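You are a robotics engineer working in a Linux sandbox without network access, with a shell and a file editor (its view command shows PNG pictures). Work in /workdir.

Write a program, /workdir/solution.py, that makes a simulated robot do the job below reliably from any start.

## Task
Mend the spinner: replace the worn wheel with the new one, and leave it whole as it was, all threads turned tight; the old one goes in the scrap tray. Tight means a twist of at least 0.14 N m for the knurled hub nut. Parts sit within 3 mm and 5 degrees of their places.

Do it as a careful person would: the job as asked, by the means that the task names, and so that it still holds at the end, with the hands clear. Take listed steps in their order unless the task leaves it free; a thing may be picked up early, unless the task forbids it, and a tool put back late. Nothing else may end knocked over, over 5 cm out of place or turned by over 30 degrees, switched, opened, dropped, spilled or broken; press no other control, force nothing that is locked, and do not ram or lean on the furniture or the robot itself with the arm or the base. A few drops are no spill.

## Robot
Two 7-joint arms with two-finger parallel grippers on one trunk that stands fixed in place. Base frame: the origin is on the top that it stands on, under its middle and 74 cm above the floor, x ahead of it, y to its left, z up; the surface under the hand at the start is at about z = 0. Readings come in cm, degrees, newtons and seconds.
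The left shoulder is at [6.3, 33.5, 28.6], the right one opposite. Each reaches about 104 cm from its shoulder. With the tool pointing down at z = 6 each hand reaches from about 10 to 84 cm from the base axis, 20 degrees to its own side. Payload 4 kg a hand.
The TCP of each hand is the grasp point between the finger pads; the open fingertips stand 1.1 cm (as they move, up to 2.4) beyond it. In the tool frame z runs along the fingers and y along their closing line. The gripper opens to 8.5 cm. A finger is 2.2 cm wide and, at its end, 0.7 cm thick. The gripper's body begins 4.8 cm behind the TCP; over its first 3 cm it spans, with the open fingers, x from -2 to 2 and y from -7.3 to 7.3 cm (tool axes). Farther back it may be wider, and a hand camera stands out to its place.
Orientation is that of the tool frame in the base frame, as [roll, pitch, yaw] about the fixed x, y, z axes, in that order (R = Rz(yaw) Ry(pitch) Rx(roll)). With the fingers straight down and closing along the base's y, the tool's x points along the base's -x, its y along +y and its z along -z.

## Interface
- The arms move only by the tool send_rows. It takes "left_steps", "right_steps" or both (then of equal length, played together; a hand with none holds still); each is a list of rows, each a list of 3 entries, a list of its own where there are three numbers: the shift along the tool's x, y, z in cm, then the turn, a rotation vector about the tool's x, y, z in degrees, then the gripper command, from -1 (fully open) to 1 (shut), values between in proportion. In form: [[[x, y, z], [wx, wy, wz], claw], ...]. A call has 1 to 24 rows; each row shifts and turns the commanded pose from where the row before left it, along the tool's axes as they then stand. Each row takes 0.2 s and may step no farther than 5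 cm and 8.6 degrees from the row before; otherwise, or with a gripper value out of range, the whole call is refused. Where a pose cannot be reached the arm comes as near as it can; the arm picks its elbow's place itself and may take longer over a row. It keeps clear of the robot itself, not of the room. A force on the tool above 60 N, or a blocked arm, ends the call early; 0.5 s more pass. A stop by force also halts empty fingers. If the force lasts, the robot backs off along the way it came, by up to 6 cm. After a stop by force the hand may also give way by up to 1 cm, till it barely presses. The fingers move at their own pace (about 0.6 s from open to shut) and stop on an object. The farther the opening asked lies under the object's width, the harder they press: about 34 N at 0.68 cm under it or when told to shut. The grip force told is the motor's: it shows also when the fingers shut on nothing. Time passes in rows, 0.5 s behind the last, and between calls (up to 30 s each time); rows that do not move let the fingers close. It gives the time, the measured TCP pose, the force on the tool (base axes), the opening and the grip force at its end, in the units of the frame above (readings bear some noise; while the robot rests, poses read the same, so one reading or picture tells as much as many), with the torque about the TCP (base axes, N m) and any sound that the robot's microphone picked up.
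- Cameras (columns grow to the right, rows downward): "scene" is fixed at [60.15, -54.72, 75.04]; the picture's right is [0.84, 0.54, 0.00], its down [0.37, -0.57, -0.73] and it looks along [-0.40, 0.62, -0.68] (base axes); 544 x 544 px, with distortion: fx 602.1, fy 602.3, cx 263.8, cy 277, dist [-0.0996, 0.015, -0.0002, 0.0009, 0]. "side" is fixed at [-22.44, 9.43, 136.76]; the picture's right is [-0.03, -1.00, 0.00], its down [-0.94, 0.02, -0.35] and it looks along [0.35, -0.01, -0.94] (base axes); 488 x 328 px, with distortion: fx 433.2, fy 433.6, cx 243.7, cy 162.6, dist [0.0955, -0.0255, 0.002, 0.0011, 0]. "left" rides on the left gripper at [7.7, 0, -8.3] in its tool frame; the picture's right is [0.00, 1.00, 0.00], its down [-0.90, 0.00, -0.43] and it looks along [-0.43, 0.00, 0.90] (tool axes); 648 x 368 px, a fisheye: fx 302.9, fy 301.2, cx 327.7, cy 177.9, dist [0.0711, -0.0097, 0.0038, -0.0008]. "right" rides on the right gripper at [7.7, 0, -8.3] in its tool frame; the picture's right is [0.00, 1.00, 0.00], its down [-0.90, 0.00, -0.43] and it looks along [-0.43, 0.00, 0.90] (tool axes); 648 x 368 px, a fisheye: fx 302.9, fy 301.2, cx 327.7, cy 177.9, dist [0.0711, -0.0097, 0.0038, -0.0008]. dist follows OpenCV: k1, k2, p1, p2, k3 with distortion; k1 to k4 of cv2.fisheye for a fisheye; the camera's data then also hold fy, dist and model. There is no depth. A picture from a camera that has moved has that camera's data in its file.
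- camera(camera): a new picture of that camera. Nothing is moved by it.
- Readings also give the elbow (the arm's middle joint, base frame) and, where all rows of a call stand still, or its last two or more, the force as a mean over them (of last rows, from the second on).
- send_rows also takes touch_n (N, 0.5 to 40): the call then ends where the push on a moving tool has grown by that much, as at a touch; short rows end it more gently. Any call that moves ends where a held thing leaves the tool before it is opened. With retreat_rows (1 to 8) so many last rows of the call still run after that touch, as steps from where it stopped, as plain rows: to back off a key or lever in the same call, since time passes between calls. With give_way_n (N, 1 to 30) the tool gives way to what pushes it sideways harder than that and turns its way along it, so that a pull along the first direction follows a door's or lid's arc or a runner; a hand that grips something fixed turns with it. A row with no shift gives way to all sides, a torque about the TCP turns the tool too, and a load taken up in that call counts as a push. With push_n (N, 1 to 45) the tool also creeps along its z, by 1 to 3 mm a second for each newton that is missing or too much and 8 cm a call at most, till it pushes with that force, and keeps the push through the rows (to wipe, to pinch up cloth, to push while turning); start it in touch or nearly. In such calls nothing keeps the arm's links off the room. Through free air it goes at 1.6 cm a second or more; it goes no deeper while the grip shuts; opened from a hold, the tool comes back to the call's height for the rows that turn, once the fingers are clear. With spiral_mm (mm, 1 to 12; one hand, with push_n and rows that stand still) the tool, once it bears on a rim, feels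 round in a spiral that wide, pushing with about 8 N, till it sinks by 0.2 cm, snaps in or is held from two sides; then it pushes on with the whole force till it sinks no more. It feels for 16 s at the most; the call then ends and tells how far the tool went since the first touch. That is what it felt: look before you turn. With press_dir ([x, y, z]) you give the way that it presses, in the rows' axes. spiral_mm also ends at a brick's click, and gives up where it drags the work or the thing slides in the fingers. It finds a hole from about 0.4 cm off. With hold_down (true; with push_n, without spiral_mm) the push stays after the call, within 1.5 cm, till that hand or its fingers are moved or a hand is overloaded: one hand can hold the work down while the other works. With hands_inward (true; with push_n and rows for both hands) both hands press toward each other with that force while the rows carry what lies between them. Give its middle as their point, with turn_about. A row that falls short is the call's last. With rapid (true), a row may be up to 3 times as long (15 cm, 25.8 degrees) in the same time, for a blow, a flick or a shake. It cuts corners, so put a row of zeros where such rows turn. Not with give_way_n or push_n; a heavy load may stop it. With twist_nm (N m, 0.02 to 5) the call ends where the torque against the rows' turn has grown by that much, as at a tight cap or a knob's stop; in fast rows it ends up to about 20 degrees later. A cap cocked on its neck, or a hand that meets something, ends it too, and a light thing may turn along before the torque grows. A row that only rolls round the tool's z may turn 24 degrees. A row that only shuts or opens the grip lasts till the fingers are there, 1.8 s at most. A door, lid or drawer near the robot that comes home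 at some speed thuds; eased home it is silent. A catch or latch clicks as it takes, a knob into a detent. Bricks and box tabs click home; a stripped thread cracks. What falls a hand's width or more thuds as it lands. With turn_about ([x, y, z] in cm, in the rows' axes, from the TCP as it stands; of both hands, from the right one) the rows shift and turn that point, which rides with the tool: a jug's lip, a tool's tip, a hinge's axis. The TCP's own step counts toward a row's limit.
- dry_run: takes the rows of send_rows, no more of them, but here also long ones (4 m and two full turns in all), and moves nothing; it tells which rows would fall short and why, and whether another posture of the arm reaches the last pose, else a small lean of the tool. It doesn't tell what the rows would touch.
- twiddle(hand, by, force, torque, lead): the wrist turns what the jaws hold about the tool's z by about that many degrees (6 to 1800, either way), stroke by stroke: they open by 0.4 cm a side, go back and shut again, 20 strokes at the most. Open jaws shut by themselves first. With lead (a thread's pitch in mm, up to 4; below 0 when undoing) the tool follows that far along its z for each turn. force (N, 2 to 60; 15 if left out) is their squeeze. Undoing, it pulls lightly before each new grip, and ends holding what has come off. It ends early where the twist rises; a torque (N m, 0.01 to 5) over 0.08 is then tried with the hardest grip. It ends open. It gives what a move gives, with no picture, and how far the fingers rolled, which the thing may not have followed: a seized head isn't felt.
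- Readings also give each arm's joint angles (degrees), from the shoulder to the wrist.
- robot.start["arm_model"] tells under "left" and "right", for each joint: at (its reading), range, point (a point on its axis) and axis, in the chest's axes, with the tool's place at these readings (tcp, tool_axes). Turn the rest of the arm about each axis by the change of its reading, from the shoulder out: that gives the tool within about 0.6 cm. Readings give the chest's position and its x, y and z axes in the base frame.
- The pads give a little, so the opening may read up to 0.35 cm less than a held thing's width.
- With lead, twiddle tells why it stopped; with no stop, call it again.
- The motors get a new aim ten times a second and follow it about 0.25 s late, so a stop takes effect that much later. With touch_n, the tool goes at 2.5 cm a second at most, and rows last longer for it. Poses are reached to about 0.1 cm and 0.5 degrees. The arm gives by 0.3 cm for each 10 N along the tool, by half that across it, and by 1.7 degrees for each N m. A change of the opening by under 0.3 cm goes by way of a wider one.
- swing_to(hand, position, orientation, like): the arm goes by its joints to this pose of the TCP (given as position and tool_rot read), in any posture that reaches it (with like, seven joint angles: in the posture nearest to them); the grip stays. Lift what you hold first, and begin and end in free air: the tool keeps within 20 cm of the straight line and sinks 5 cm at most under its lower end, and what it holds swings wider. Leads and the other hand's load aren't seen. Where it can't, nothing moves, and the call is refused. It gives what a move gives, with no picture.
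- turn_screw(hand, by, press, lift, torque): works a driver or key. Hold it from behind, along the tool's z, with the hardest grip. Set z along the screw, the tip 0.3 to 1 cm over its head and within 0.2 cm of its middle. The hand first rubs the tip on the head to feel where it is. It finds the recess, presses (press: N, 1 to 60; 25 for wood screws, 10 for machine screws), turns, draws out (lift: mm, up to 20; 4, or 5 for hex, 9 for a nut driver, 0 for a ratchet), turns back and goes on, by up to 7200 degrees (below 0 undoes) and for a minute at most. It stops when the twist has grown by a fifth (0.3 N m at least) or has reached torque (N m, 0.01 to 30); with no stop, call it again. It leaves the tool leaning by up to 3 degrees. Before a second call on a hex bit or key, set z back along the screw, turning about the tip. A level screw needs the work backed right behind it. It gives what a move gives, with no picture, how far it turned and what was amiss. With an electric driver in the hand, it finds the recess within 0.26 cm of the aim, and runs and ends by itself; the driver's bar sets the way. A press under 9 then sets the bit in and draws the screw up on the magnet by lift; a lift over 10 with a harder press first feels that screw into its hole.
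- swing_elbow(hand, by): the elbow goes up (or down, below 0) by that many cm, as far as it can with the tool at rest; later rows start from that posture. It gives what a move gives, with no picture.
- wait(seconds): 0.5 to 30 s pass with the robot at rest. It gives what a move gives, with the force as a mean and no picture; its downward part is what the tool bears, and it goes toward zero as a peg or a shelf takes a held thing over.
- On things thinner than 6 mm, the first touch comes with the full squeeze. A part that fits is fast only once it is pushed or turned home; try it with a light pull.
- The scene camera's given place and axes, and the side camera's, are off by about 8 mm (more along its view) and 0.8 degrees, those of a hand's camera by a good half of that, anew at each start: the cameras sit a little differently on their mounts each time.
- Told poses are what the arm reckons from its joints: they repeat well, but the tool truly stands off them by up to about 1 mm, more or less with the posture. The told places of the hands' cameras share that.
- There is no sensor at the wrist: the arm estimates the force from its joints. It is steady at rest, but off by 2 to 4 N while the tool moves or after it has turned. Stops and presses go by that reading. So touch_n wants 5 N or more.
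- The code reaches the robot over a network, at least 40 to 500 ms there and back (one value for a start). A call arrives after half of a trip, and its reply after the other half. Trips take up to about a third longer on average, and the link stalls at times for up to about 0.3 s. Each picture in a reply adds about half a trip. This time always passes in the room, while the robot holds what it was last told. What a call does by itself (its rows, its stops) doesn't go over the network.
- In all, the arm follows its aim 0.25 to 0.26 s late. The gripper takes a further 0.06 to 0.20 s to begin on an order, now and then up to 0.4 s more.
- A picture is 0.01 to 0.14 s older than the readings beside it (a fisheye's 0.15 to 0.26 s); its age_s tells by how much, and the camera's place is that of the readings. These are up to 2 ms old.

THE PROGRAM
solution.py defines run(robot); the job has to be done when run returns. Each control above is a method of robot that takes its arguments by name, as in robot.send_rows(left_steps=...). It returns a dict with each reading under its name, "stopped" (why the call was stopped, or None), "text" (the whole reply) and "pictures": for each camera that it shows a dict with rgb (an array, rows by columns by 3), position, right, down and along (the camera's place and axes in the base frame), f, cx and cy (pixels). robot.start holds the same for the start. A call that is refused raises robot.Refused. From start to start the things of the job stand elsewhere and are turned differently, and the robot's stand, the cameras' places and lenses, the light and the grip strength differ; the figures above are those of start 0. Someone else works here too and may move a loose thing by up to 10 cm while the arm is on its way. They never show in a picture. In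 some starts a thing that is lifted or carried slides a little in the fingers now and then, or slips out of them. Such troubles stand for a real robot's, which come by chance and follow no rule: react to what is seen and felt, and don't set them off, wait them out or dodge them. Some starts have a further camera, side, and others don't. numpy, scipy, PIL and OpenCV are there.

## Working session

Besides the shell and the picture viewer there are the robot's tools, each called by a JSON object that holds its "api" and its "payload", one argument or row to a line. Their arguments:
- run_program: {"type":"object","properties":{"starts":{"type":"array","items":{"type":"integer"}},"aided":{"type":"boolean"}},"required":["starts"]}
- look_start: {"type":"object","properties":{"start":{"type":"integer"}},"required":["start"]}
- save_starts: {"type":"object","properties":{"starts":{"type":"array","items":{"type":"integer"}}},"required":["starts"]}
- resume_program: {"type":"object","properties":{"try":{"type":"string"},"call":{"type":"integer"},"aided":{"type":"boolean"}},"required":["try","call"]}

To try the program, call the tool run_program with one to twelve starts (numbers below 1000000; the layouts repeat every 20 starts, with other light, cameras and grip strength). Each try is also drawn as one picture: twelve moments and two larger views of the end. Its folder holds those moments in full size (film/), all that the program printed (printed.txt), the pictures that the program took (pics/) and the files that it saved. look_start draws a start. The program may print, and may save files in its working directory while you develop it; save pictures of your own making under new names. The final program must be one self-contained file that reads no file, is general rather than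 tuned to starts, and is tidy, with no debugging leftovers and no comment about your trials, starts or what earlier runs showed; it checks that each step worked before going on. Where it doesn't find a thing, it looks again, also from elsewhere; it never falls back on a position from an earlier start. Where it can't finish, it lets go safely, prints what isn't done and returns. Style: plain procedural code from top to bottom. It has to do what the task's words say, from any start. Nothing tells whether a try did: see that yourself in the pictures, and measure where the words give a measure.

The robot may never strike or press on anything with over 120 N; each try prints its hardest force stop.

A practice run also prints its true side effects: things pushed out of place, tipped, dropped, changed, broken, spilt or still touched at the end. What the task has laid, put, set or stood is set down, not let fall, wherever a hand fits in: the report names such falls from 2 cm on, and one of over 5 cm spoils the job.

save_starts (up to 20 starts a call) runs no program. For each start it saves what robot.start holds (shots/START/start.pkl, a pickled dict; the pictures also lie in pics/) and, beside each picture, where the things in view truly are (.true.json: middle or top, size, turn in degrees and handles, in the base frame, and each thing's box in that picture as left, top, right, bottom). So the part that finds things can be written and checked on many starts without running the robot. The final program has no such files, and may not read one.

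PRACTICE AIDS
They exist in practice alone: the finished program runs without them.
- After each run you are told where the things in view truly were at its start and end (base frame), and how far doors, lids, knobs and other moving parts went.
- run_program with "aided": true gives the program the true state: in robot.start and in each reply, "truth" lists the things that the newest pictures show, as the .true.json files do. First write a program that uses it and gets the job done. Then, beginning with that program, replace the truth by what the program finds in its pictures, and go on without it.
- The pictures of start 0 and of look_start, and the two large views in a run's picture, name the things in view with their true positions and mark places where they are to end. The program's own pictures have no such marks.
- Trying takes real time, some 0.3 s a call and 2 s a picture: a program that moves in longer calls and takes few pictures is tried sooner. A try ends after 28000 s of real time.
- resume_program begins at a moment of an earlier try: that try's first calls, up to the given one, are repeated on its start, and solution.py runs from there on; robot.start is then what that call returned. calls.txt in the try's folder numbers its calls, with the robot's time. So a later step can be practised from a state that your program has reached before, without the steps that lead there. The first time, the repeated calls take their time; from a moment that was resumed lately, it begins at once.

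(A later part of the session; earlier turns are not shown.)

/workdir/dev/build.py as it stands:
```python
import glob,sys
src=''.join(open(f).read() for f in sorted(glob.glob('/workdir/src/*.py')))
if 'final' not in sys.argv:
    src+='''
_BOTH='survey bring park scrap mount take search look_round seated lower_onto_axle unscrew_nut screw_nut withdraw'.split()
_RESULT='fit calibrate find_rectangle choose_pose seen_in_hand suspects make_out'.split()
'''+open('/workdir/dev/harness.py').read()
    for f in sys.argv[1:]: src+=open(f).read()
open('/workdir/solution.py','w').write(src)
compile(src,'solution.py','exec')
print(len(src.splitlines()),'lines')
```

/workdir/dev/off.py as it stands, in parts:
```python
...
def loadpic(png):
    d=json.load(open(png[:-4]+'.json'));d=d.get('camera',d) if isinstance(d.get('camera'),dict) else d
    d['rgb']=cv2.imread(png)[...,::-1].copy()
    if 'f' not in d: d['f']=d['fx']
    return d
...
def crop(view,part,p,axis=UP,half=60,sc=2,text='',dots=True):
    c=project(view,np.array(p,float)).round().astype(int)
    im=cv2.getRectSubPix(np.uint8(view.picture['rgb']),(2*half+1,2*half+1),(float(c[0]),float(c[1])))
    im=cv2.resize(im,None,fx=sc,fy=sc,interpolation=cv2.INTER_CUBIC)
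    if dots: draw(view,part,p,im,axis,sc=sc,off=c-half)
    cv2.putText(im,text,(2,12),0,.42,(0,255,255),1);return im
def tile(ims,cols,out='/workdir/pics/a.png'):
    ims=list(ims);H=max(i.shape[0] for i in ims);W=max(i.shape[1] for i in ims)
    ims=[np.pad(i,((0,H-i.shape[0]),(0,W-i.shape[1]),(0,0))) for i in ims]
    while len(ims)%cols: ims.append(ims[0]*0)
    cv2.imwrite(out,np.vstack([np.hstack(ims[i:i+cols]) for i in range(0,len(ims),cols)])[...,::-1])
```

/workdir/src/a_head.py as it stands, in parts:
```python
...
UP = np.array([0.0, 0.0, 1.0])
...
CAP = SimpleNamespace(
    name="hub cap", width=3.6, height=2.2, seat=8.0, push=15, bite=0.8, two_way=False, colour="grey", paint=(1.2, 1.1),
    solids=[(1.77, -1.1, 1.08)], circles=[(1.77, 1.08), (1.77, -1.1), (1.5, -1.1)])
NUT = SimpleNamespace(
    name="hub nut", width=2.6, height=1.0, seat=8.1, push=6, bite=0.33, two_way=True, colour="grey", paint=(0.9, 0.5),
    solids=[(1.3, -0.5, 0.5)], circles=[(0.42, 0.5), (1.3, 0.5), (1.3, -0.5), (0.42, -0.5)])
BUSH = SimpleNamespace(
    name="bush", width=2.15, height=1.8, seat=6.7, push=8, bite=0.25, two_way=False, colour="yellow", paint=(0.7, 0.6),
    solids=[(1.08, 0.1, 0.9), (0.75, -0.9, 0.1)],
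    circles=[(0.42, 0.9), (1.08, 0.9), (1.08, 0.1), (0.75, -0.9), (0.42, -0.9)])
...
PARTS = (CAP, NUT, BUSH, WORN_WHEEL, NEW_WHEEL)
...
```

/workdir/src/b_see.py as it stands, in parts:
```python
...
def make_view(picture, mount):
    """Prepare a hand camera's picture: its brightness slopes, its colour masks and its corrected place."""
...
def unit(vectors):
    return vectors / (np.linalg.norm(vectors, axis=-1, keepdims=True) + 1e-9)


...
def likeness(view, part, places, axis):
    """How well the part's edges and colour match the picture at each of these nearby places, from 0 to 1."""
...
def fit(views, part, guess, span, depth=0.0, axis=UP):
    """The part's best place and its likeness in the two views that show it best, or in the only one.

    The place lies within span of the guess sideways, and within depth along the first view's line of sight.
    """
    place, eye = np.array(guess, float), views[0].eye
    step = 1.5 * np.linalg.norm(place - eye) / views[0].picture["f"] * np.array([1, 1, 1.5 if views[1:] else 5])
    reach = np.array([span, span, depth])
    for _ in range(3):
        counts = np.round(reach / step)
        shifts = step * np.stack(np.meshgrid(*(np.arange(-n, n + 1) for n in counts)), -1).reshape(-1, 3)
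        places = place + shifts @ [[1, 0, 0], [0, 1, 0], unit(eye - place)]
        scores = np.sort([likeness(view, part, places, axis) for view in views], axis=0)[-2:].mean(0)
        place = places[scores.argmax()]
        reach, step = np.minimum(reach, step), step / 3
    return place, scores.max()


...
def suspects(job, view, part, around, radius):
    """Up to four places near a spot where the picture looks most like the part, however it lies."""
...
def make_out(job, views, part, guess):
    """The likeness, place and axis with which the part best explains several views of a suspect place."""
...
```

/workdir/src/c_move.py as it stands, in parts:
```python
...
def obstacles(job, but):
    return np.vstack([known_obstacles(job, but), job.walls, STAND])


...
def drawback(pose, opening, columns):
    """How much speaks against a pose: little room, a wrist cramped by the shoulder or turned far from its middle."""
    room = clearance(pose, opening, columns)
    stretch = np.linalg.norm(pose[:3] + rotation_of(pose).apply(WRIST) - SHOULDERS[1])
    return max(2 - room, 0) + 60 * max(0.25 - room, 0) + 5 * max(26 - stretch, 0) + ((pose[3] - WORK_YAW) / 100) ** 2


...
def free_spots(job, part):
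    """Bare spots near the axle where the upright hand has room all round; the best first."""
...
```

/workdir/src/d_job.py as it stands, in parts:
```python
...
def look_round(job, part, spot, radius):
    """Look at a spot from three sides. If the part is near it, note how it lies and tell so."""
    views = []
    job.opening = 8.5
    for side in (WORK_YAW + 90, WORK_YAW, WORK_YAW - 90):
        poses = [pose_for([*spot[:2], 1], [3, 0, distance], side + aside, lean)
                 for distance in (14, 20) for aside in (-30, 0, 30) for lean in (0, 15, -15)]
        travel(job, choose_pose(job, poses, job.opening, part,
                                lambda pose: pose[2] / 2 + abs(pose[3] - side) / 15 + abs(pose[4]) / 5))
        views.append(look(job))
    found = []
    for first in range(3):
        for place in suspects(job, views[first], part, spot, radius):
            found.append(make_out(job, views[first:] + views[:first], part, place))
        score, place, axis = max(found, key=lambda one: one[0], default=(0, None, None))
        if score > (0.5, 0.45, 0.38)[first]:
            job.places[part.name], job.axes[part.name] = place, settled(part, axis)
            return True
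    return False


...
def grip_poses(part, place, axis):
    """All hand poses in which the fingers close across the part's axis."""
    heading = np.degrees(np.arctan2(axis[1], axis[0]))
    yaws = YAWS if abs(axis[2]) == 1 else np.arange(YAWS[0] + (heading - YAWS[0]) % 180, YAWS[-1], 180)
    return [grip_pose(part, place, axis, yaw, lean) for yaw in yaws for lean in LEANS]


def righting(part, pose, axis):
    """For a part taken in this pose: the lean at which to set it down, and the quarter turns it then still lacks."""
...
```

{"api": "run_program", "payload": {
  "starts": [3,8,0,4],
  "aided": true
}}

```text
start 3: the program ran to its end; ended at 19 s after 10 calls; force stops 0; side effects: none; picture: runs/014_start3/film.png
truly, at the start (base frame, cm): new wheel middle [28.5, 22.3, 1.0], turned -83.0 degrees; hub cap middle [22.0, 2.0, 8.0], turned -90.0 degrees; worn wheel middle [22.0, 2.0, 5.8], turned -90.0 degrees; scrap tray top [27.0, -25.0, 0.4], turned -90.0 degrees; leaflet middle [49.4, -3.2, 13.3], turned -105.0 degrees; scrap tray middle [27.0, -25.0, 1.3], turned -90.0 degrees
truly, at the end (base frame, cm): new wheel middle [28.5, 22.3, 1.0], turned -83.0 degrees; hub cap middle [22.0, 2.0, 8.0], turned -90.0 degrees; worn wheel middle [22.0, 2.0, 5.8], turned -90.0 degrees; scrap tray top [27.0, -25.0, 0.4], turned -90.0 degrees; leaflet middle [49.4, -3.2, 13.3], turned -105.0 degrees; scrap tray middle [27.0, -25.0, 1.3], turned -90.0 degrees
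eness
    gx, gy = (sample(slope, pixels) for slope in view.slopes)
    ^^^^^^
  File "solution.py", line 149, in <genexpr>
    gx, gy = (sample(slope, pixels) for slope in view.slopes)
              ~~~~~~^^^^^^^^^^^^^^^
  File "solution.py", line 108, in sample
    return cv2.remap(image, pixels, None, cv2.INTER_LINEAR)
           ~~~~~~~~~^^^^^^^^^^^^^^^^^^^^^^^^^^^^^^^^^^^^^^^
cv2.error: OpenCV(4.12.0) /io/opencv/modules/imgproc/src/imgwarp.cpp:1713: error: (-215:Assertion failed) dst.cols < SHRT_MAX && dst.rows < SHRT_MAX && src.cols < SHRT_MAX && src.rows < SHRT_MAX in function 'remap'


sim 18.0 real 18 calls 10

start 8: the program ran to its end; ended at 29 s after 10 calls; force stops 0; side effects: none; picture: runs/014_start8/film.png
truly, at the start (base frame, cm): new wheel middle [16.8, -14.9, 1.0], turned 62.0 degrees; hub cap middle [17.0, -3.0, 8.0], turned -90.0 degrees; worn wheel middle [17.0, -3.0, 5.8], turned -90.0 degrees; scrap tray top [22.0, -30.0, 0.4], turned -90.0 degrees; leaflet middle [46.0, 4.0, 13.3], turned -96.0 degrees; scrap tray middle [22.0, -30.0, 1.3], turned -90.0 degrees
truly, at the end (base frame, cm): new wheel middle [16.8, -14.9, 1.0], turned 62.0 degrees; hub cap middle [17.0, -3.0, 8.0], turned -90.0 degrees; worn wheel middle [17.0, -3.0, 5.8], turned -90.0 degrees; scrap tray top [22.0, -30.0, 0.4], turned -90.0 degrees; scrap tray middle [22.0, -30.0, 1.3], turned -90.0 degrees; leaflet middle [46.0, 4.0, 13.3], turned -96.0 degrees
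eness
    gx, gy = (sample(slope, pixels) for slope in view.slopes)
    ^^^^^^
  File "solution.py", line 149, in <genexpr>
    gx, gy = (sample(slope, pixels) for slope in view.slopes)
              ~~~~~~^^^^^^^^^^^^^^^
  File "solution.py", line 108, in sample
    return cv2.remap(image, pixels, None, cv2.INTER_LINEAR)
           ~~~~~~~~~^^^^^^^^^^^^^^^^^^^^^^^^^^^^^^^^^^^^^^^
cv2.error: OpenCV(4.12.0) /io/opencv/modules/imgproc/src/imgwarp.cpp:1713: error: (-215:Assertion failed) dst.cols < SHRT_MAX && dst.rows < SHRT_MAX && src.cols < SHRT_MAX && src.rows < SHRT_MAX in function 'remap'


sim 28.8 real 23 calls 10

start 0: the program ran to its end; ended at 20 s after 10 calls; force stops 0; side effects: none; picture: runs/014_start0/film.png
truly, at the start (base frame, cm): new wheel middle [15.9, 26.0, 1.0], turned 94.0 degrees; hub cap middle [17.0, 7.0, 8.0], turned -90.0 degrees; worn wheel middle [17.0, 7.0, 5.8], turned -90.0 degrees; scrap tray top [22.0, -20.0, 0.4], turned -90.0 degrees; leaflet middle [51.2, -1.1, 13.3], turned -91.0 degrees; scrap tray middle [22.0, -20.0, 1.3], turned -90.0 degrees
truly, at the end (base frame, cm): new wheel middle [15.9, 26.0, 1.0], turned 94.0 degrees; hub cap middle [17.0, 7.0, 8.0], turned -90.0 degrees; worn wheel middle [17.0, 7.0, 5.8], turned -90.0 degrees; scrap tray top [22.0, -20.0, 0.4], turned -90.0 degrees; scrap tray middle [22.0, -20.0, 1.3], turned -90.0 degrees; leaflet middle [51.2, -1.1, 13.3], turned -91.0 degrees
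eness
    gx, gy = (sample(slope, pixels) for slope in view.slopes)
    ^^^^^^
  File "solution.py", line 149, in <genexpr>
    gx, gy = (sample(slope, pixels) for slope in view.slopes)
              ~~~~~~^^^^^^^^^^^^^^^
  File "solution.py", line 108, in sample
    return cv2.remap(image, pixels, None, cv2.INTER_LINEAR)
           ~~~~~~~~~^^^^^^^^^^^^^^^^^^^^^^^^^^^^^^^^^^^^^^^
cv2.error: OpenCV(4.12.0) /io/opencv/modules/imgproc/src/imgwarp.cpp:1713: error: (-215:Assertion failed) dst.cols < SHRT_MAX && dst.rows < SHRT_MAX && src.cols < SHRT_MAX && src.rows < SHRT_MAX in function 'remap'


sim 19.5 real 16 calls 10

start 4: the program ran to its end; ended at 21 s after 10 calls; force stops 0; side effects: none; picture: runs/014_start4/film.png
truly, at the start (base frame, cm): new wheel middle [29.6, 29.5, 1.0], turned -128.0 degrees; hub cap middle [27.0, 7.0, 8.0], turned -90.0 degrees; worn wheel middle [27.0, 7.0, 5.8], turned -90.0 degrees; scrap tray top [32.0, -20.0, 0.4], turned -90.0 degrees; leaflet middle [56.0, 18.5, 13.3], turned -84.0 degrees; scrap tray middle [32.0, -20.0, 1.3], turned -90.0 degrees
truly, at the end (base frame, cm): new wheel middle [29.6, 29.5, 1.0], turned -128.0 degrees; hub cap middle [27.0, 7.0, 8.0], turned -90.0 degrees; worn wheel middle [27.0, 7.0, 5.8], turned -90.0 degrees; scrap tray top [32.0, -20.0, 0.4], turned -90.0 degrees; scrap tray middle [32.0, -20.0, 1.3], turned -90.0 degrees; leaflet middle [56.0, 18.5, 13.3], turned -84.0 degrees
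eness
    gx, gy = (sample(slope, pixels) for slope in view.slopes)
    ^^^^^^
  File "solution.py", line 149, in <genexpr>
    gx, gy = (sample(slope, pixels) for slope in view.slopes)
              ~~~~~~^^^^^^^^^^^^^^^
  File "solution.py", line 108, in sample
    return cv2.remap(image, pixels, None, cv2.INTER_LINEAR)
           ~~~~~~~~~^^^^^^^^^^^^^^^^^^^^^^^^^^^^^^^^^^^^^^^
cv2.error: OpenCV(4.12.0) /io/opencv/modules/imgproc/src/imgwarp.cpp:1713: error: (-215:Assertion failed) dst.cols < SHRT_MAX && dst.rows < SHRT_MAX && src.cols < SHRT_MAX && src.rows < SHRT_MAX in function 'remap'


sim 20.5 real 18 calls 10
```

```bash
cd /workdir && python - <<'EOF'
s=open('src/b_see.py').read()
s=s.replace('''        scores = np.sort([likeness(view, part, places, axis) for view in views], axis=0)[-2:].mean(0)
''','''        batches = np.array_split(places, len(places) // 4000 + 1)
        scores = np.block([[likeness(view, part, batch, axis) for batch in batches] for view in views])
        scores = np.sort(scores, axis=0)[-2:].mean(0)
''')
open('src/b_see.py','w').write(s)
EOF
cat >> dev/off.py <<'EOF'
def loadjob(run,n=None):
    fs=sorted(glob.glob(f'/workdir/runs/{run}/job_*.pkl'),key=lambda f:int(f.split('_')[-1][:-4]))
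    if n is not None: fs=[f for f in fs if int(f.split('_')[-1][:-4])<=n]
    return SimpleNamespace(**pickle.load(open(fs[-1],'rb')))
def loadview(run,n,job): return make_view(loadpic(f'/workdir/runs/{run}/pics/{n:03d}_right.png'),job.mount)
def truth(run,n): return pickle.load(open(f'/workdir/runs/{run}/truth_{n}.pkl','rb'))
EOF
cat > /tmp/t4.py <<'EOF'
exec(open('/workdir/dev/off.py').read())
run='011_start8';job=loadjob(run);job.table=job.bare;job.axes={p.name:UP for p in PARTS}
views=[loadview(run,n,job) for n in (195,189,176)]
for part in (CAP,NUT,BUSH):
    t=time.time();S=suspects(job,views[0],part,job.places[part.name],17);t1=time.time()
    print(part.name,job.places[part.name],S,round(t1-t,1))
    for p in S:
        t=time.time();print('  ',make_out(job,views,part,p),round(time.time()-t,1))
t=time.time();print(free_spots(job,NUT),time.time()-t)
t=time.time();c=obstacles(job,NUT);print(min(drawback(p,3.8,c) for p in grip_poses(NUT,job.places[NUT.name],UP)),time.time()-t)
for ax in (UP,-UP,np.array([0,1.,0]),unit(np.array([0,.3,1]))):
    print([(p[3],p[4],*np.round(righting(BUSH,p,ax)).tolist()) for p in np.round(grip_poses(BUSH,np.array([20,0,1.]),ax)[:14:3]).tolist()])
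EOF
python /tmp/t4.py; python dev/build.py
```

```text
1025 linesTraceback (most recent call last):
  File "/tmp/t4.py", line 3, in <module>
    views=[loadview(run,n,job) for n in (195,189,176)]
           ~~~~~~~~^^^^^^^^^^^
  File "<string>", line 28, in loadview
  File "<string>", line 7, in loadpic
FileNotFoundError: [Errno 2] No such file or directory: '/workdir/runs/011_start8/pics/195_right.json'
```

```bash
cd /workdir && ls runs/011_start8/pics | grep png | tr '\n' ' '; grep camera runs/011_start8/log.txt | awk '{print $1}' | tr '\n' ' '; tail -3 runs/011_start8/calls.txt; grep -c dry runs/011_start8/calls.txt
```

```text
000_left.png 000_right.png 000_scene.png 000_side.png 007_right.png 009_right.png 012_right.png 014_right.png 017_right.png 019_right.png 039_right.png 122_right.png 140_right.png 178_right.png 205_right.png 219_right.png 226_right.png #5 #7 #9 #11 #13 #15 #31 #97 #113 #149 #176 #189 #195 193 285.0 s send_rows
194 286.4 s send_rows
195 286.4 s camera
54
```

```bash
cd /workdir && cat >> dev/off.py <<'EOF'
def shots(run): return sorted(int(f.split('_')[-1][:-4]) for f in glob.glob(f'/workdir/runs/{run}/truth_*.pkl'))
def picfile(run,n):
    ns=shots(run);fs=sorted(glob.glob(f'/workdir/runs/{run}/pics/*.png'),key=lambda f:int(f.split('/')[-1].split('_')[0]))
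    return fs[len(fs)-len(ns)+ns.index(n)]
def loadview(run,n,job): return make_view(loadpic(picfile(run,n)),job.mount)
EOF
python /tmp/t4.py; df -h /workdir | tail -1
```

```text
hub cap [18.96  8.05  1.1 ] [array([18.28, 19.12,  1.1 ]), array([10.33, -4.5 ,  1.8 ]), array([21.15, -5.61,  2.6 ]), array([ 7.24, -4.72,  1.8 ])] 3.0
   (np.float64(0.3289888424331555), array([18.24, 19.26,  0.66]), array([-0.08,  0.09, -0.99])) 3.6
   (np.float64(0.23659000065013047), array([10.05, -4.98,  1.18]), array([-0.89,  0.46,  0.  ])) 1.6
   (np.float32(0.13345921), array([20.44, -5.65,  2.36]), array([0.09, 1.  , 0.  ])) 2.2
   (np.float32(0.27449608), array([ 8.13, -3.78,  4.37]), array([ 0.64, -0.77,  0.  ])) 1.3
hub nut [13.97 14.09  0.5 ] [array([14.08, 14.49,  0.5 ]), array([10.99, -4.72,  1.3 ]), array([18.28, 18.9 ,  0.5 ]), array([21.59, -4.94,  2.1 ])] 1.0
   (np.float32(0.6145302), array([14.07, 14.55,  0.72]), array([0.12, 0.02, 0.99])) 1.6
   (np.float32(0.29723823), array([10.79, -5.03,  1.16]), array([-0.89,  0.46,  0.  ])) 0.6
   (np.float32(0.3729021), array([18.88, 18.33,  5.96]), array([ 0.17, -0.28,  0.94])) 1.6
   (np.float32(0.20407064), array([21.52, -4.42,  4.11]), array([-1.  ,  0.09,  0.  ])) 0.8
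bush [25.09 11.99  0.9 ] [array([24.9 , 12.06,  0.9 ])] 0.6
   (np.float32(0.48516357), array([25.09, 11.95,  1.08]), array([-0.1 ,  0.04,  0.99])) 2.8
[array([14., 13.]), array([ 24., -14.]), array([27.,  7.]), array([25., 25.])] 0.14139604568481445
0.0 0.03558516502380371
[(-240.0, -45.0, -45.0, 0.0), (-240.0, 0.0, -0.0, 0.0), (-240.0, 45.0, 45.0, 0.0), (-225.0, -15.0, -15.0, 0.0), (-225.0, 30.0, 30.0, 0.0)]
[(-240.0, -45.0, 45.0, 1.0), (-240.0, 0.0, 0.0, 2.0), (-240.0, 45.0, -45.0, 1.0), (-225.0, -15.0, -15.0, 2.0), (-225.0, 30.0, 30.0, 2.0)]
[(-90.0, -45.0, 45.0, 0.0), (-90.0, 0.0, 0.0, 1.0), (-90.0, 45.0, 45.0, 1.0)]
[(-90.0, -45.0, -28.0, 0.0), (-90.0, 0.0, 17.0, 0.0), (-90.0, 45.0, -28.0, 1.0)]
/dev/vda        252G  1.8G   80G   3% /
```

```bash
cd /workdir && cat > /tmp/t5.py <<'EOF'
exec(open('/workdir/dev/off.py').read())
ims=[]
for run in ('011_start8','011_start1','011_start3','011_start16'):
    job=loadjob(run)
    for n in shots(run)[6:]:
        T=truth(run,n)
        if 'hub cap' in T and T['hub cap']['centre'][2]<2:
            v=loadview(run,n,job);p,s=fit([v],CAP,T['hub cap']['centre'],.3)
            ims.append(crop(v,CAP,p,half=45,text='%s %d %.2f'%(run[9:],n,s),dots=False))
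tile(ims,7)
EOF
python /tmp/t5.py
```

```text
(no output)
```

View /workdir/pics/a.png

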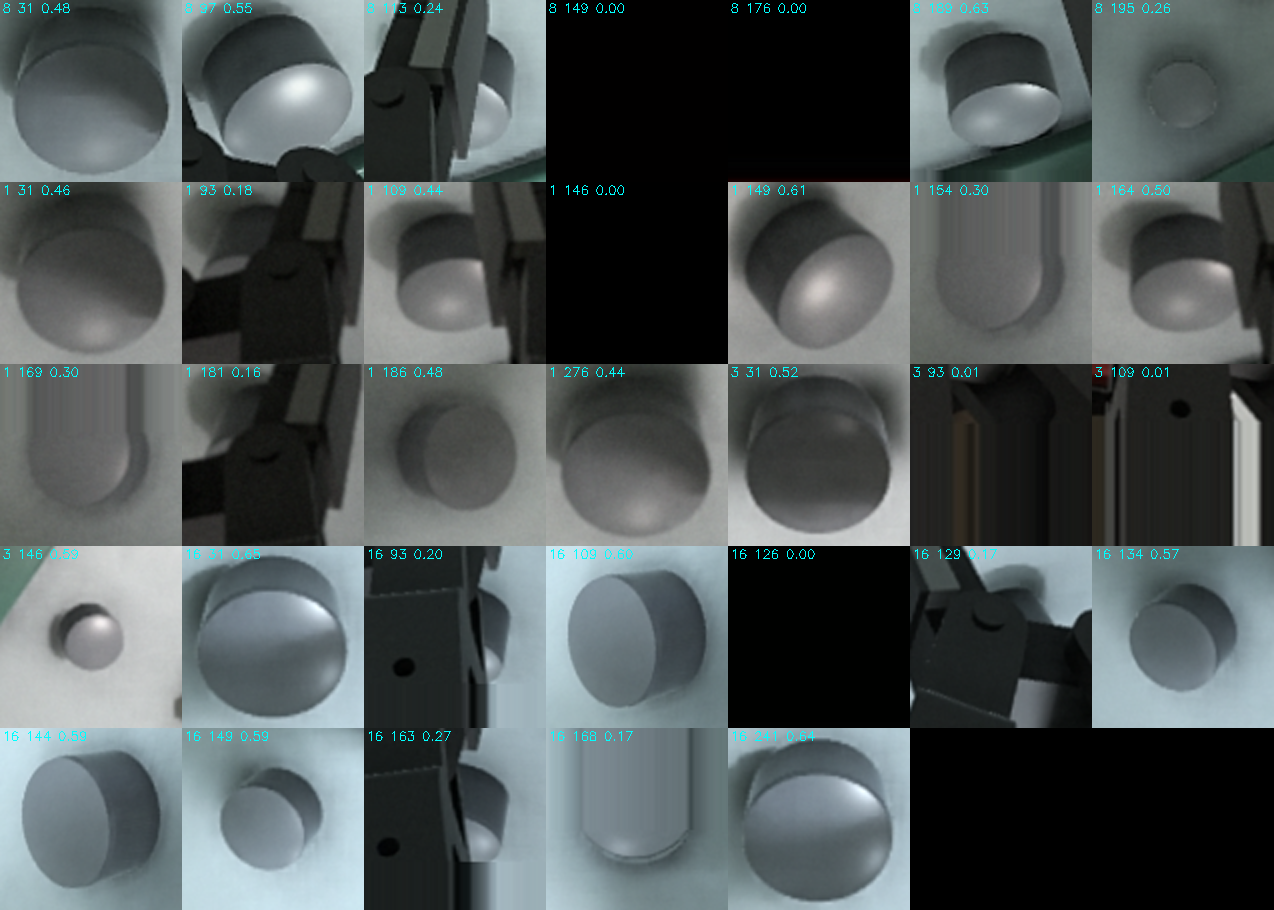

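```bash
cd /workdir && sed -i 's/\[3, 0, distance\], side + aside, lean)/[-2, 0, distance], side + aside, lean)/; s/for distance in (14, 20) for aside/for distance in (13, 19) for aside/' src/d_job.py && python dev/build.py
```

```text
1025 lines
```

{"api": "run_program", "payload": {
  "starts": [3,8,0,4],
  "aided": true
}}

```text
start 3: the program ran to its end; ended at 1079 s after 358 calls; force stops 0; side effects: none; picture: runs/015_start3/film.png
truly, at the start (base frame, cm): new wheel middle [28.5, 22.3, 1.0], turned -83.0 degrees; hub cap middle [22.0, 2.0, 8.0], turned -90.0 degrees; worn wheel middle [22.0, 2.0, 5.8], turned -90.0 degrees; scrap tray top [27.0, -25.0, 0.4], turned -90.0 degrees; leaflet middle [49.4, -3.2, 13.3], turned -105.0 degrees; scrap tray middle [27.0, -25.0, 1.3], turned -90.0 degrees
truly, at the end (base frame, cm): new wheel middle [22.0, 2.1, 5.8], turned -84.0 degrees; brass axle bush middle [15.2, 13.9, 1.0], turned -93.0 degrees; knurled hub nut middle [22.0, 15.0, 0.5], turned -42.0 degrees; hub cap middle [20.0, -9.0, 1.1], turned -90.0 degrees; worn wheel middle [26.8, -24.8, 1.4], turned -179.0 degrees; scrap tray top [27.0, -25.0, 0.4], turned -90.0 degrees; leaflet middle [49.4, -3.2, 13.3], turned -105.0 degrees
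Stopped: the bush could not be brought to its place.
Not done: fit the bush, screw on the hub nut, fit the hub cap.
sim 1079.1 real 1905 calls 358

start 8: the program ran to its end; ended at 1311 s after 607 calls; force stops 0; side effects: none; picture: runs/015_start8/film.png
truly, at the start (base frame, cm): new wheel middle [16.8, -14.9, 1.0], turned 62.0 degrees; hub cap middle [17.0, -3.0, 8.0], turned -90.0 degrees; worn wheel middle [17.0, -3.0, 5.8], turned -90.0 degrees; scrap tray top [22.0, -30.0, 0.4], turned -90.0 degrees; leaflet middle [46.0, 4.0, 13.3], turned -96.0 degrees; scrap tray middle [22.0, -30.0, 1.3], turned -90.0 degrees
truly, at the end (base frame, cm): new wheel middle [17.0, -3.0, 5.8], turned 111.0 degrees; brass axle bush middle [17.0, -3.0, 6.7], turned -85.0 degrees; knurled hub nut middle [17.0, -3.0, 8.8], turned -22.0 degrees; hub cap middle [22.8, 11.0, 1.1], turned -81.0 degrees; worn wheel middle [21.7, -29.8, 1.4], turned -149.0 degrees; scrap tray top [22.0, -30.0, 0.4], turned -90.0 degrees; leaflet middle [46.0, 4.0, 13.3], turned -96.0 degrees; scrap tray middle [22.0, -30.0, 1.3], turned -90.0 degrees
Stopped: the hub nut could not be brought to its place.
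Not done: screw on the hub nut, fit the hub cap.
sim 1311.0 real 2049 calls 607

start 0: the program ran to its end; ended at 1606 s after 700 calls; force stops 0; side effects: none; picture: runs/015_start0/film.png
truly, at the start (base frame, cm): new wheel middle [15.9, 26.0, 1.0], turned 94.0 degrees; hub cap middle [17.0, 7.0, 8.0], turned -90.0 degrees; worn wheel middle [17.0, 7.0, 5.8], turned -90.0 degrees; scrap tray top [22.0, -20.0, 0.4], turned -90.0 degrees; leaflet middle [51.2, -1.1, 13.3], turned -91.0 degrees; scrap tray middle [22.0, -20.0, 1.3], turned -90.0 degrees
truly, at the end (base frame, cm): new wheel middle [17.0, 7.0, 5.8], turned 139.0 degrees; hub cap middle [17.0, 7.0, 8.0], turned -90.0 degrees; worn wheel middle [22.1, -19.7, 1.4], turned -119.0 degrees; scrap tray top [22.0, -20.0, 0.4], turned -90.0 degrees; leaflet middle [51.2, -1.1, 13.3], turned -91.0 degrees; scrap tray middle [22.0, -20.0, 1.3], turned -90.0 degrees
The spinner is mended and the worn wheel lies in the scrap tray.
sim 1605.7 real 2456 calls 700

start 4: the program ran to its end; ended at 777 s after 411 calls; force stops 0; side effects: none; picture: runs/015_start4/film.png
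truly, at the start (base frame, cm): new wheel middle [29.6, 29.5, 1.0], turned -128.0 degrees; hub cap middle [27.0, 7.0, 8.0], turned -90.0 degrees; worn wheel middle [27.0, 7.0, 5.8], turned -90.0 degrees; scrap tray top [32.0, -20.0, 0.4], turned -90.0 degrees; leaflet middle [56.0, 18.5, 13.3], turned -84.0 degrees; scrap tray middle [32.0, -20.0, 1.3], turned -90.0 degrees
truly, at the end (base frame, cm): new wheel middle [27.0, 7.0, 5.8], turned -129.0 degrees; hub cap middle [27.0, 7.0, 8.0], turned -84.0 degrees; worn wheel middle [32.0, -19.9, 1.4], turned -119.0 degrees; scrap tray top [32.0, -20.0, 0.4], turned -90.0 degrees; leaflet middle [56.0, 18.5, 13.3], turned -84.0 degrees; scrap tray middle [32.0, -20.0, 1.3], turned -90.0 degrees
The spinner is mended and the worn wheel lies in the scrap tray.
sim 776.7 real 1254 calls 411
```

```bash
cd /workdir; cat > dev/ev <<'EOF'
#!/bin/bash
# event summary
for r in "$@"; do echo "== $r"; grep -E "^ *>(bring|take|search|look_round|park|mount|scrap|screw_nut|unscrew_nut|seated)|held thing left|REFUSED|thud|force on the tool (above|over)" /workdir/runs/$r/log.txt | sed -E 's/^ *>bring (.*) \[call ([0-9]+)\]/\n[\1]/; s/^ *>([a-z_]+) .*\[call ([0-9]+)\]/\1@\2/; s/^ *#([0-9]+).*held thing left.*/DROP@\1/; s/^ *#([0-9]+).*(thud|REFUSED).*/\2@\1/' | tr '\n' ' ' | sed 's/\[/\n[/g'; echo; done
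EOF
chmod +x dev/ev; dev/ev 015_start3 015_start8 015_start0 015_start4
```

```text
== 015_start3
 
[hub cap park] take@15 park@20  
[hub nut park] take@27 unscrew_nut@27 park@78  
[bush park] take@85 park@90  
[worn wheel scrap] take@98 scrap@103  
[new wheel mount] take@114 mount@120 seated@127  
[bush mount] take@129 search@133 look_round@133 take@142 mount@148 DROP@150 search@151 look_round@151 take@160 park@166 take@173 search@177 look_round@177 look_round@191 take@200 search@204 look_round@204 take@214 search@219 look_round@219 take@228 search@232 look_round@232 take@242 search@246 look_round@246 take@255 search@260 look_round@260 take@269 search@274 look_round@274 look_round@288 look_round@297 look_round@307 look_round@317 take@327 search@331 look_round@331 take@341 search@345 look_round@345 
== 015_start8
 
[hub cap park] take@15 park@20  
[hub nut park] take@27 unscrew_nut@27 park@78  
[bush park] take@85 park@90  
[worn wheel scrap] take@98 scrap@103  
[new wheel mount] take@114 park@120 DROP@122 search@123 look_round@123 take@132 mount@139 seated@146  
[bush mount] take@148 mount@154 seated@166  
[hub nut mount] take@168 mount@174 park@178 take@185 mount@191 park@195 take@202 mount@208 park@212 take@220 mount@226 park@230 DROP@232 search@233 look_round@233 take@242 mount@248 screw_nut@253 seated@266 take@269 unscrew_nut@269 mount@280 screw_nut@285 seated@298 take@301 unscrew_nut@301 mount@320 screw_nut@325 seated@347 take@350 unscrew_nut@350 mount@373 screw_nut@379 seated@404 take@407 unscrew_nut@407 mount@434 screw_nut@439 seated@473 take@476 unscrew_nut@476 mount@511 screw_nut@516 seated@529 take@532 unscrew_nut@532 mount@547 screw_nut@552 seated@565 take@568 unscrew_nut@568 mount@583 screw_nut@588 seated@601 
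== 015_start0
 
[hub cap park] take@15 park@20  
[hub nut park] take@27 unscrew_nut@27 park@82  
[bush park] take@89 park@94  
[worn wheel scrap] take@102 scrap@107  
[new wheel mount] take@118 park@125 take@132 mount@138 seated@145  
[bush mount] take@147 mount@153 seated@160  
[hub nut mount] take@162 mount@168 screw_nut@173 seated@192 take@195 unscrew_nut@195 mount@214 screw_nut@220 seated@272 take@275 unscrew_nut@275 mount@310 screw_nut@315 seated@370 take@373 unscrew_nut@373 mount@420 screw_nut@425 seated@450 take@453 unscrew_nut@453 mount@476 screw_nut@482 seated@528 take@531 unscrew_nut@531 mount@570 screw_nut@576 seated@598 take@601 unscrew_nut@601 mount@616 screw_nut@621 seated@676  
[hub cap mount] take@678 mount@684 seated@691 
== 015_start4
 
[hub cap park] take@15 park@20  
[hub nut park] take@27 unscrew_nut@27 park@78  
[bush park] take@85 park@90  
[worn wheel scrap] take@98 scrap@103  
[new wheel mount] take@114 mount@120 seated@127  
[bush mount] take@129 mount@135 park@139 take@147 mount@153 seated@160  
[hub nut mount] take@162 mount@168 park@172 take@179 mount@185 park@189 take@196 mount@202 park@206 take@213 mount@219 park@223 take@230 mount@236 park@240 take@247 mount@253 park@257 take@265 mount@271 park@275 take@282 mount@288 park@292 take@299 mount@305 park@309 take@316 mount@322 park@326 take@333 mount@339 screw_nut@344 seated@387  
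[hub cap mount] take@389 mount@395 seated@402 
```

```bash
cd /workdir && dev/lg 015_start8 "call 168" 24 230| grep -v -E "dry_run|choose"; dev/lg 015_start8 "call 253" 18 260; dev/lg 015_start3 "call 129" 12 | cut -c1-250; grep -h -A1 -E "<fit" runs/015_start4/log.txt | grep seen_in | sed 's/.*= //' | paste - - | head -20
```

```text
>bring hub nut mount [call 168]
 >take hub nut 0 [call 168]
 #170 rows12 t373 [14.84 14.01 4.52 -120. 0.1 0.2] Fz 0.3 Tz 0.08 w 3.8 
 #171 camera new [17.0,-3.0,5.8] y111 t0 | bush [17.0,-3.0,6.7] y-85 t0 | nut [15.0,14.1,0.5] y-41 t0 | cap [22.8,11.0,1.1] y-81 t0 | worn [21.7,-29.8,1.4] y-149 t0
 <fit () hub nut [14.88 14.05 0.5] 1.500 axis=[0. 0. 1.] = ([14.89 14.05 0.5] 0.592) err [-0.11 -0.05 0.]
 #172 rows4 t375 [14.93 14.07 4.54 -120. 0.1 0.2] Fz 0.3 Tz 0.13 w 3.8 
 #173 rows5 T t376 [14.93 14.02 2.53 -120. 0.1 0.2] Fz 0.9 Tz -0.07 w 3.8 
 #174 rows1 t378 [14.92 14.01 2.53 -120. 0.1 0.2] Fz 0.8 Tz 0.04 w 2.52 
 <take = True
 >mount hub nut [call 174]
 #175 camera new [17.0,-3.0,5.8] y111 t0 | bush [17.0,-3.0,6.7] y-85 t0 | nut [14.9,14.1,0.5] y-42 t0 | cap [22.8,11.0,1.1] y-81 t0 | worn [21.7,-29.8,1.4] y-149 t0
 <fit () hub nut [14.93 14.02 0.5] 1.000 axis=[-0. 0. 1.] = ([14.88 14.01 0.5] 0.673) err [-0.02 -0.09 0.]
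 <seen_in_hand = [-0.02 -0.04 2.03]
 #176 rows20 t382 [17.06 -2.96 12.18 -24.3 0.3 -0.] Fz 0.4 Tz 0.0 w 2.52 
 #177 camera new [17.0,-3.0,5.8] y111 t0 | bush [17.0,-3.0,6.7] y-85 t0 | nut [16.9,-2.9,10.1] y54 t0 | cap [22.8,11.0,1.1] y-81 t0 | worn [21.7,-29.8,1.4] y-149 t0
 <fit () hub nut [17.04 -2.95 10.15] 1.000 axis=[0. 0. 1.] = ([16.97 -2.9 10.15] 0.495) err [0.07 -0. 0.05]
 <seen_in_hand = [0.09 0.02 2.03]
 #178 rows7 t385 [17.09 -2.96 14.01 -24.4 0.3 -0.] Fz -0.8 Tz -0.02 w 2.52 
 >park hub nut [call 178]
 #180 rows19 t389 [14.93 13.98 5.53 -119.7 0. 0.1] Fz -0.5 Tz 0.09 w 2.52 
 >screw_nut [call 253]
 #254 rows15 {'push_n': 5} t511 [17. -2.95 10.86 -216.3 -0. 0.] Fz 5.1 Tz 0.37 w 2.52 
 #255 rows1 t512 [17. -2.95 10.86 -216.2 0. 0.] Fz -0.3 Tz 0.27 w 2.52 
 #256 rows14 t516 [16.99 -2.97 10.86 -23.6 -0. 0.3] Fz 0.4 Tz -0.02 w 3.83 
 #257 rows4 t517 [16.95 -3. 10.72 -23.8 0. 0.2] Fz 0.7 Tz -0.02 w 3.83 
 #258 rows15 {'twist_nm': 0.25} t520 [17.01 -2.96 10.7 -65.9 -0.1 0.2] Fz -1.3 Tz 0.01 w 2.59 stopped in row 5 (right hand): the torque grew by the amount asked; the commanded pose is now the measured one 
 #259 rows3 t522 [17.03 -2.97 10.74 -90.1 -0.1 -0.] Fz -0.8 Tz 0.0 w 3.76 
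 #260 rows4 t523 [16.99 -2.97 10.84 -89.9 -0.1 0.1] Fz -1.2 Tz 0.31 w 3.76 
 #261 rows13 t527 [17.03 -2.98 10.82 -150. -0.1 0.1] Fz -1.7 Tz 0.18 w 2.59 
 #262 rows5 t529 [16.95 -2.96 10.89 -89.8 0.2 0.2] Fz -0.9 Tz -0.02 w 3.89 
 #263 rows4 t530 [16.96 -2.96 10.89 -90.1 0.2 0.2] Fz -0.9 Tz 0.09 w 3.89 
 #264 rows23 {'twist_nm': 0.2} t533 [17.03 -2.94 10.91 -100.8 -0. -0.1] Fz 0.1 Tz -0.16 w 2.59 stopped in row 7 (right hand): the torque grew by the amount asked; the commanded pose is now the measured one 
 <screw_nut = True
 #265 rows1 t534 [17.03 -2.94 10.91 -100.8 -0. -0.1] Fz 0.2 Tz 0.0 w 3.89 
 #266 rows5 t536 [17.07 -2.89 12.9 -100.8 -0. -0.1] Fz -0.7 Tz 0.18 w 3.89 
 >seated hub nut [call 266]
 #267 rows4 t537 [17.02 -2.96 12.9 -100.8 -0. -0.1] Fz -0.4 Tz 0.06 w 1.28 
 #268 rows8 T t539 [16.94 -2.89 11.72 -100.8 -0. -0.1] Fz 1.1 Tz 0.03 w 1.28 TOUCH 
>bring bush mount [call 129]
 >take bush 0 [call 129]
 #130 dry_run5 ok
 <choose_pose <126> 3.350 bush cost = [14.89 13.97 3.57 -120. 0. 0.]
 #131 rows11 t288 [14.85 13.9 6.37 -120.1 0.2 0.] Fz 2.8 Tz 0.09 w 3.4 
 #132 camera new [22.0,2.1,5.8] y-84 t0 | bush [16.7,21.6,0.9] y-89 t0 | nut [22.0,15.0,0.5] y-42 t0 | cap [20.0,-9.0,1.1] y-90 t0 | worn [26.8,-24.8,1.4] y-179 t0
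 <fit () bush [14.89 13.97 0.9] 1.500 axis=[0. 0. 1.] = ([15.16 15.59 0.9] 0.041) err [-1.54 -6.01 0.]
 SLIPPED in take
 #133 rows5 t290 [14.86 13.89 14.01 -120.1 0.3 0.] Fz 0.5 Tz 0.03 w 3.4 
 >search bush [call 133]
 >look_round bush [15.16 15.59 0.9] 17 [call 133]
 #134 dry_run6 ok
[ 0.02 -0.04  1.25]	[ 0.06 -0.04  1.25]
[-0.03 -0.04  2.67]	[ 0.12 -0.01  2.67]
[-0.07 -0.05  2.63]	[-0.12 -0.01  2.63]
[-0.13 -0.05  2.1 ]	[-0.29  0.02  2.1 ]
[ 0.06 -0.02  2.08]	[-0.1   0.07  2.08]
[ 0.01 -0.04  2.03]	[-0.13  0.05  2.03]
[-0.1  -0.07  2.  ]	[-0.21  0.06  2.  ]
[-0.   -0.04  1.99]	[-0.18  0.02  1.99]
[ 0.03 -0.05  2.11]	[-0.14  0.06  2.11]
[-0.04 -0.03  2.07]	[-0.15  0.04  2.07]
[-0.08 -0.04  2.02]	[-0.17  0.03  2.02]
[-0.05 -0.04  2.07]	[-0.18  0.03  2.07]
[ 0.01 -0.06  2.02]	[-0.1   0.05  2.02]
[ 0.   -0.01  2.05]	[-0.08 -0.02  2.05]
[ 0.01 -0.08  1.52]	[-0.06 -0.05  1.52]
```

```bash
cd /workdir && cat > /tmp/t5.py <<'EOF'
exec(open('/workdir/dev/off.py').read())
ims=[]
for run,part,name,lo,hi in (('015_start3',BUSH,'brass axle bush',129,205),('015_start4',NUT,'knurled hub nut',162,190)):
    job=loadjob(run)
    for n in shots(run):
        T=truth(run,n)
        if name in T and lo<n<hi:
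            v=loadview(run,n,job);p,s=fit([v],part,T[name]['centre'],.3)
            ims.append(crop(v,part,p,half=45,text='%s %d %.2f t%d'%(run[9:],n,s,T[name]['tilt']),dots=False))
tile(ims,7)
EOF
python /tmp/t5.py
```

```text
(no output)
```

View /workdir/pics/a.png

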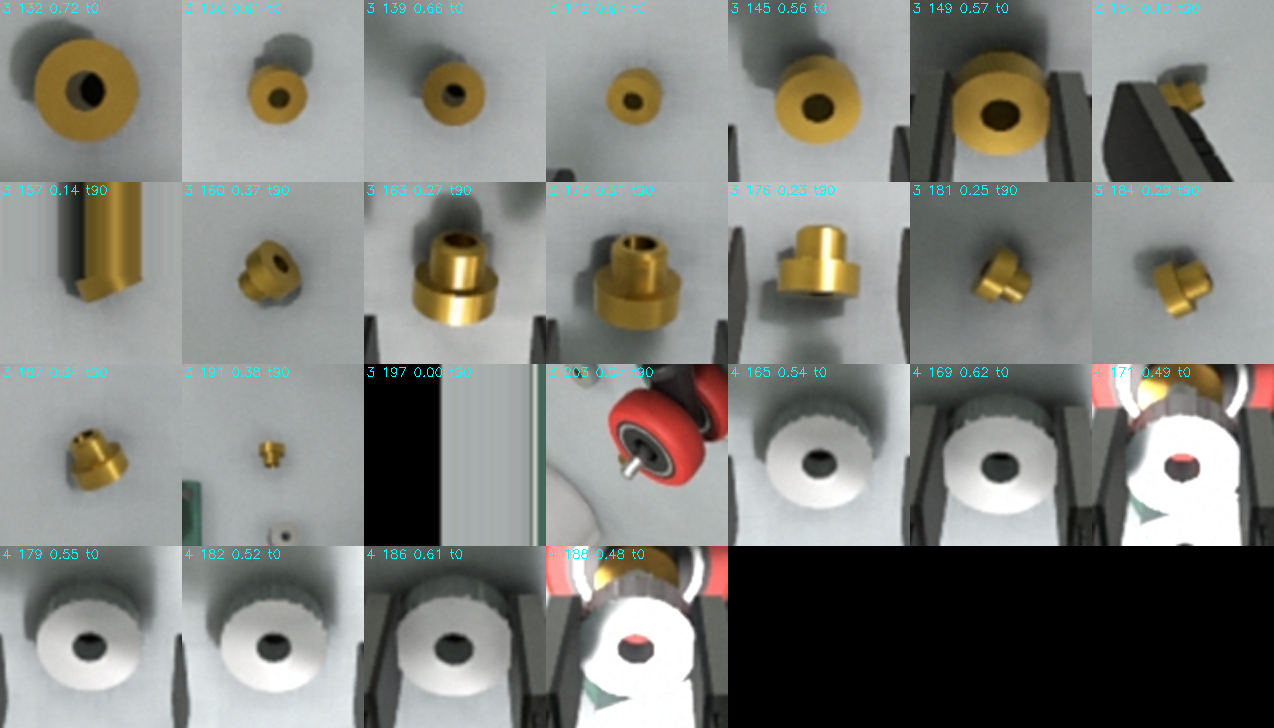

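```bash
cd /workdir && dev/lg 015_start3 "#150" 75 330 | grep -v -E "dry_run|choose" | sed -E 's/new \[[^|]*\| //; s/ \| nut.*//' | cut -c1-170
```

```text
 #150 rows13 t325 [19.62 10.78 13.99 -120.2 0.2 0.1] Fz -0.9 Tz 0.04 w 0.0 stopped in row 8 (right hand): the held thing left the tool; the commanded pose is now the meas
 SLIPPED in mount
 #151 rows4 t327 [19.51 10.93 14.03 -120.2 0.2 0.] Fz -0.3 Tz 0.06 w 0.0 
 >search bush [call 151]
 >look_round bush [19.66 10.84 11.3] 17 [call 151]
 #153 rows17 t332 [17.85 11.92 14.03 -30. -0. 0.1] Fz -2.8 Tz 0.11 w 8.52 
 #154 camera bush [32.2,19.0,1.0] y-1 t90
 #156 rows17 t336 [20.59 12.62 14.06 -119.7 -0.2 0.1] Fz -2.3 Tz 0.01 w 8.52 
 #157 camera bush [32.2,19.0,1.0] y-1 t90
 #159 rows17 t341 [21.4 9.87 14.02 -209.8 0.1 -0.2] Fz 1.8 Tz -0.18 w 8.52 
 #160 camera bush [32.2,19.0,1.0] y-1 t90
 <suspects bush [19.66 10.84 11.3] 17 = ([32.27 18.11 1.07])
 <make_out ( ) bush [32.27 18.11 1.07] = (0.285 [32.16 18.12 1.03] [0.09 1. 0.])
 <suspects bush [19.66 10.84 11.3] 17 = ()
 <suspects bush [19.66 10.84 11.3] 17 = ([32.19 18.99 1.07])
 <make_out ( ) bush [32.19 18.99 1.07] = (0.395 [32.15 19.11 0.86] [0.08 -1. 0.])
 <look_round = True
 >take bush 0 [call 160]
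 #162 rows22 t357 [32.16 18.53 6.18 -85.5 0.2 -0.1] Fz 0.1 Tz 0.05 w 3.36 
 #163 camera bush [32.2,19.0,1.0] y-1 t90
 <fit () bush [32.15 19.11 0.86] 1.500 axis=[0.08 -1. 0.] = ([32.2 18.86 0.86] 0.391) err [-0. -0.14 -0.14]
 #164 rows4 t359 [32.24 18.33 6.19 -85.5 0.2 -0.1] Fz -1.2 Tz 0.12 w 3.36 
 #165 rows8 T t361 [32.26 18.34 3.1 -85.5 0.2 -0.1] Fz 1.9 Tz -0.18 w 3.36 
 #166 rows1 t362 [32.26 18.33 3.09 -85. 0.2 -0.1] Fz -0.2 Tz -0.18 w 2.2 
 <take = True
 >park bush [call 166]
 #168 rows20 t367 [14.52 13.93 6.33 -179.6 -0. 0.1] Fz 0.7 Tz -0.18 w 2.2 
 #169 rows6 T t369 [14.51 13.94 3.88 -180.1 0. 0.1] Fz 2.2 Tz -0.04 w 2.2 
 #170 rows10 T t372 [14.53 13.96 3.09 -180.1 0. -0.] Fz 3.6 Tz 0.01 w 2.2 
 #171 rows1 t374 [14.53 13.95 3.08 -180.1 0. 0.1] Fz -1.8 Tz 0.07 w 3.4 
 #172 rows6 t376 [14.56 14. 5.89 -180.1 0. 0.1] Fz -3.5 Tz 0.01 w 3.4 
 #173 camera bush [15.2,13.9,1.0] y-93 t90
 <fit () bush [15.05 13.96 1.07] 1.500 axis=[-1. 0. 0.] = ([15.04 13.93 1.07] 0.437) err [-0.16 0.03 0.07]
 <park = False
 >take bush 0 [call 173]
 #175 rows15 t382 [13.02 13.87 5.79 -179.8 45.2 0.] Fz -1.2 Tz 0.23 w 3.4 
 #176 camera bush [15.2,13.9,1.0] y-93 t90
 <fit () bush [15.04 13.93 1.07] 1.500 axis=[-1. 0. 0.] = ([15.03 13.97 1.07] 0.314) err [-0.17 0.07 0.07]
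 SLIPPED in take
 #177 rows6 t384 [12.99 13.93 14.07 -179.8 45.2 0.] Fz -1.1 Tz 0.39 w 3.4 
 >search bush [call 177]
 >look_round bush [15.03 13.97 1.07] 17 [call 177]
 #180 rows22 t390 [14.06 15.73 13.95 -60.3 -0.1 0.] Fz -3.4 Tz 0.07 w 8.52 
 #181 camera bush [15.2,13.9,1.0] y-93 t90
 #183 rows13 t394 [16.02 15.72 13.99 -120.1 -0.1 -0.2] Fz -2.1 Tz 0.12 w 8.52 
 #184 camera bush [15.2,13.9,1.0] y-93 t90
 #186 rows17 t399 [16.8 13.01 13.99 -209.8 0. -0.3] Fz -1.2 Tz 0.06 w 8.52 
 #187 camera bush [15.2,13.9,1.0] y-93 t90
 <suspects bush [15.03 13.97 1.07] 17 = ([14.73 14.57 0.9])
 <make_out ( ) bush [14.73 14.57 0.9] = (0.286 [15.14 14.21 0.9] [1. -0.09 -0.])
 <suspects bush [15.03 13.97 1.07] 17 = ([15.23 14.41 0.9])
 <make_out ( ) bush [15.23 14.41 0.9] = (0.351 [15.1 13.96 1.16] [-1. 0.05 0.04])
 <suspects bush [15.03 13.97 1.07] 17 = ([15.08 13.95 1.07])
 <make_out ( ) bush [15.08 13.95 1.07] = (0.351 [15.1 13.95 1.15] [-1. 0.05 0.04])
 <look_round = False
 #188 rows8 t417 [16.78 12.97 30.02 -209.8 0. -0.4] Fz -0.6 Tz 0.03 w 8.52 
```

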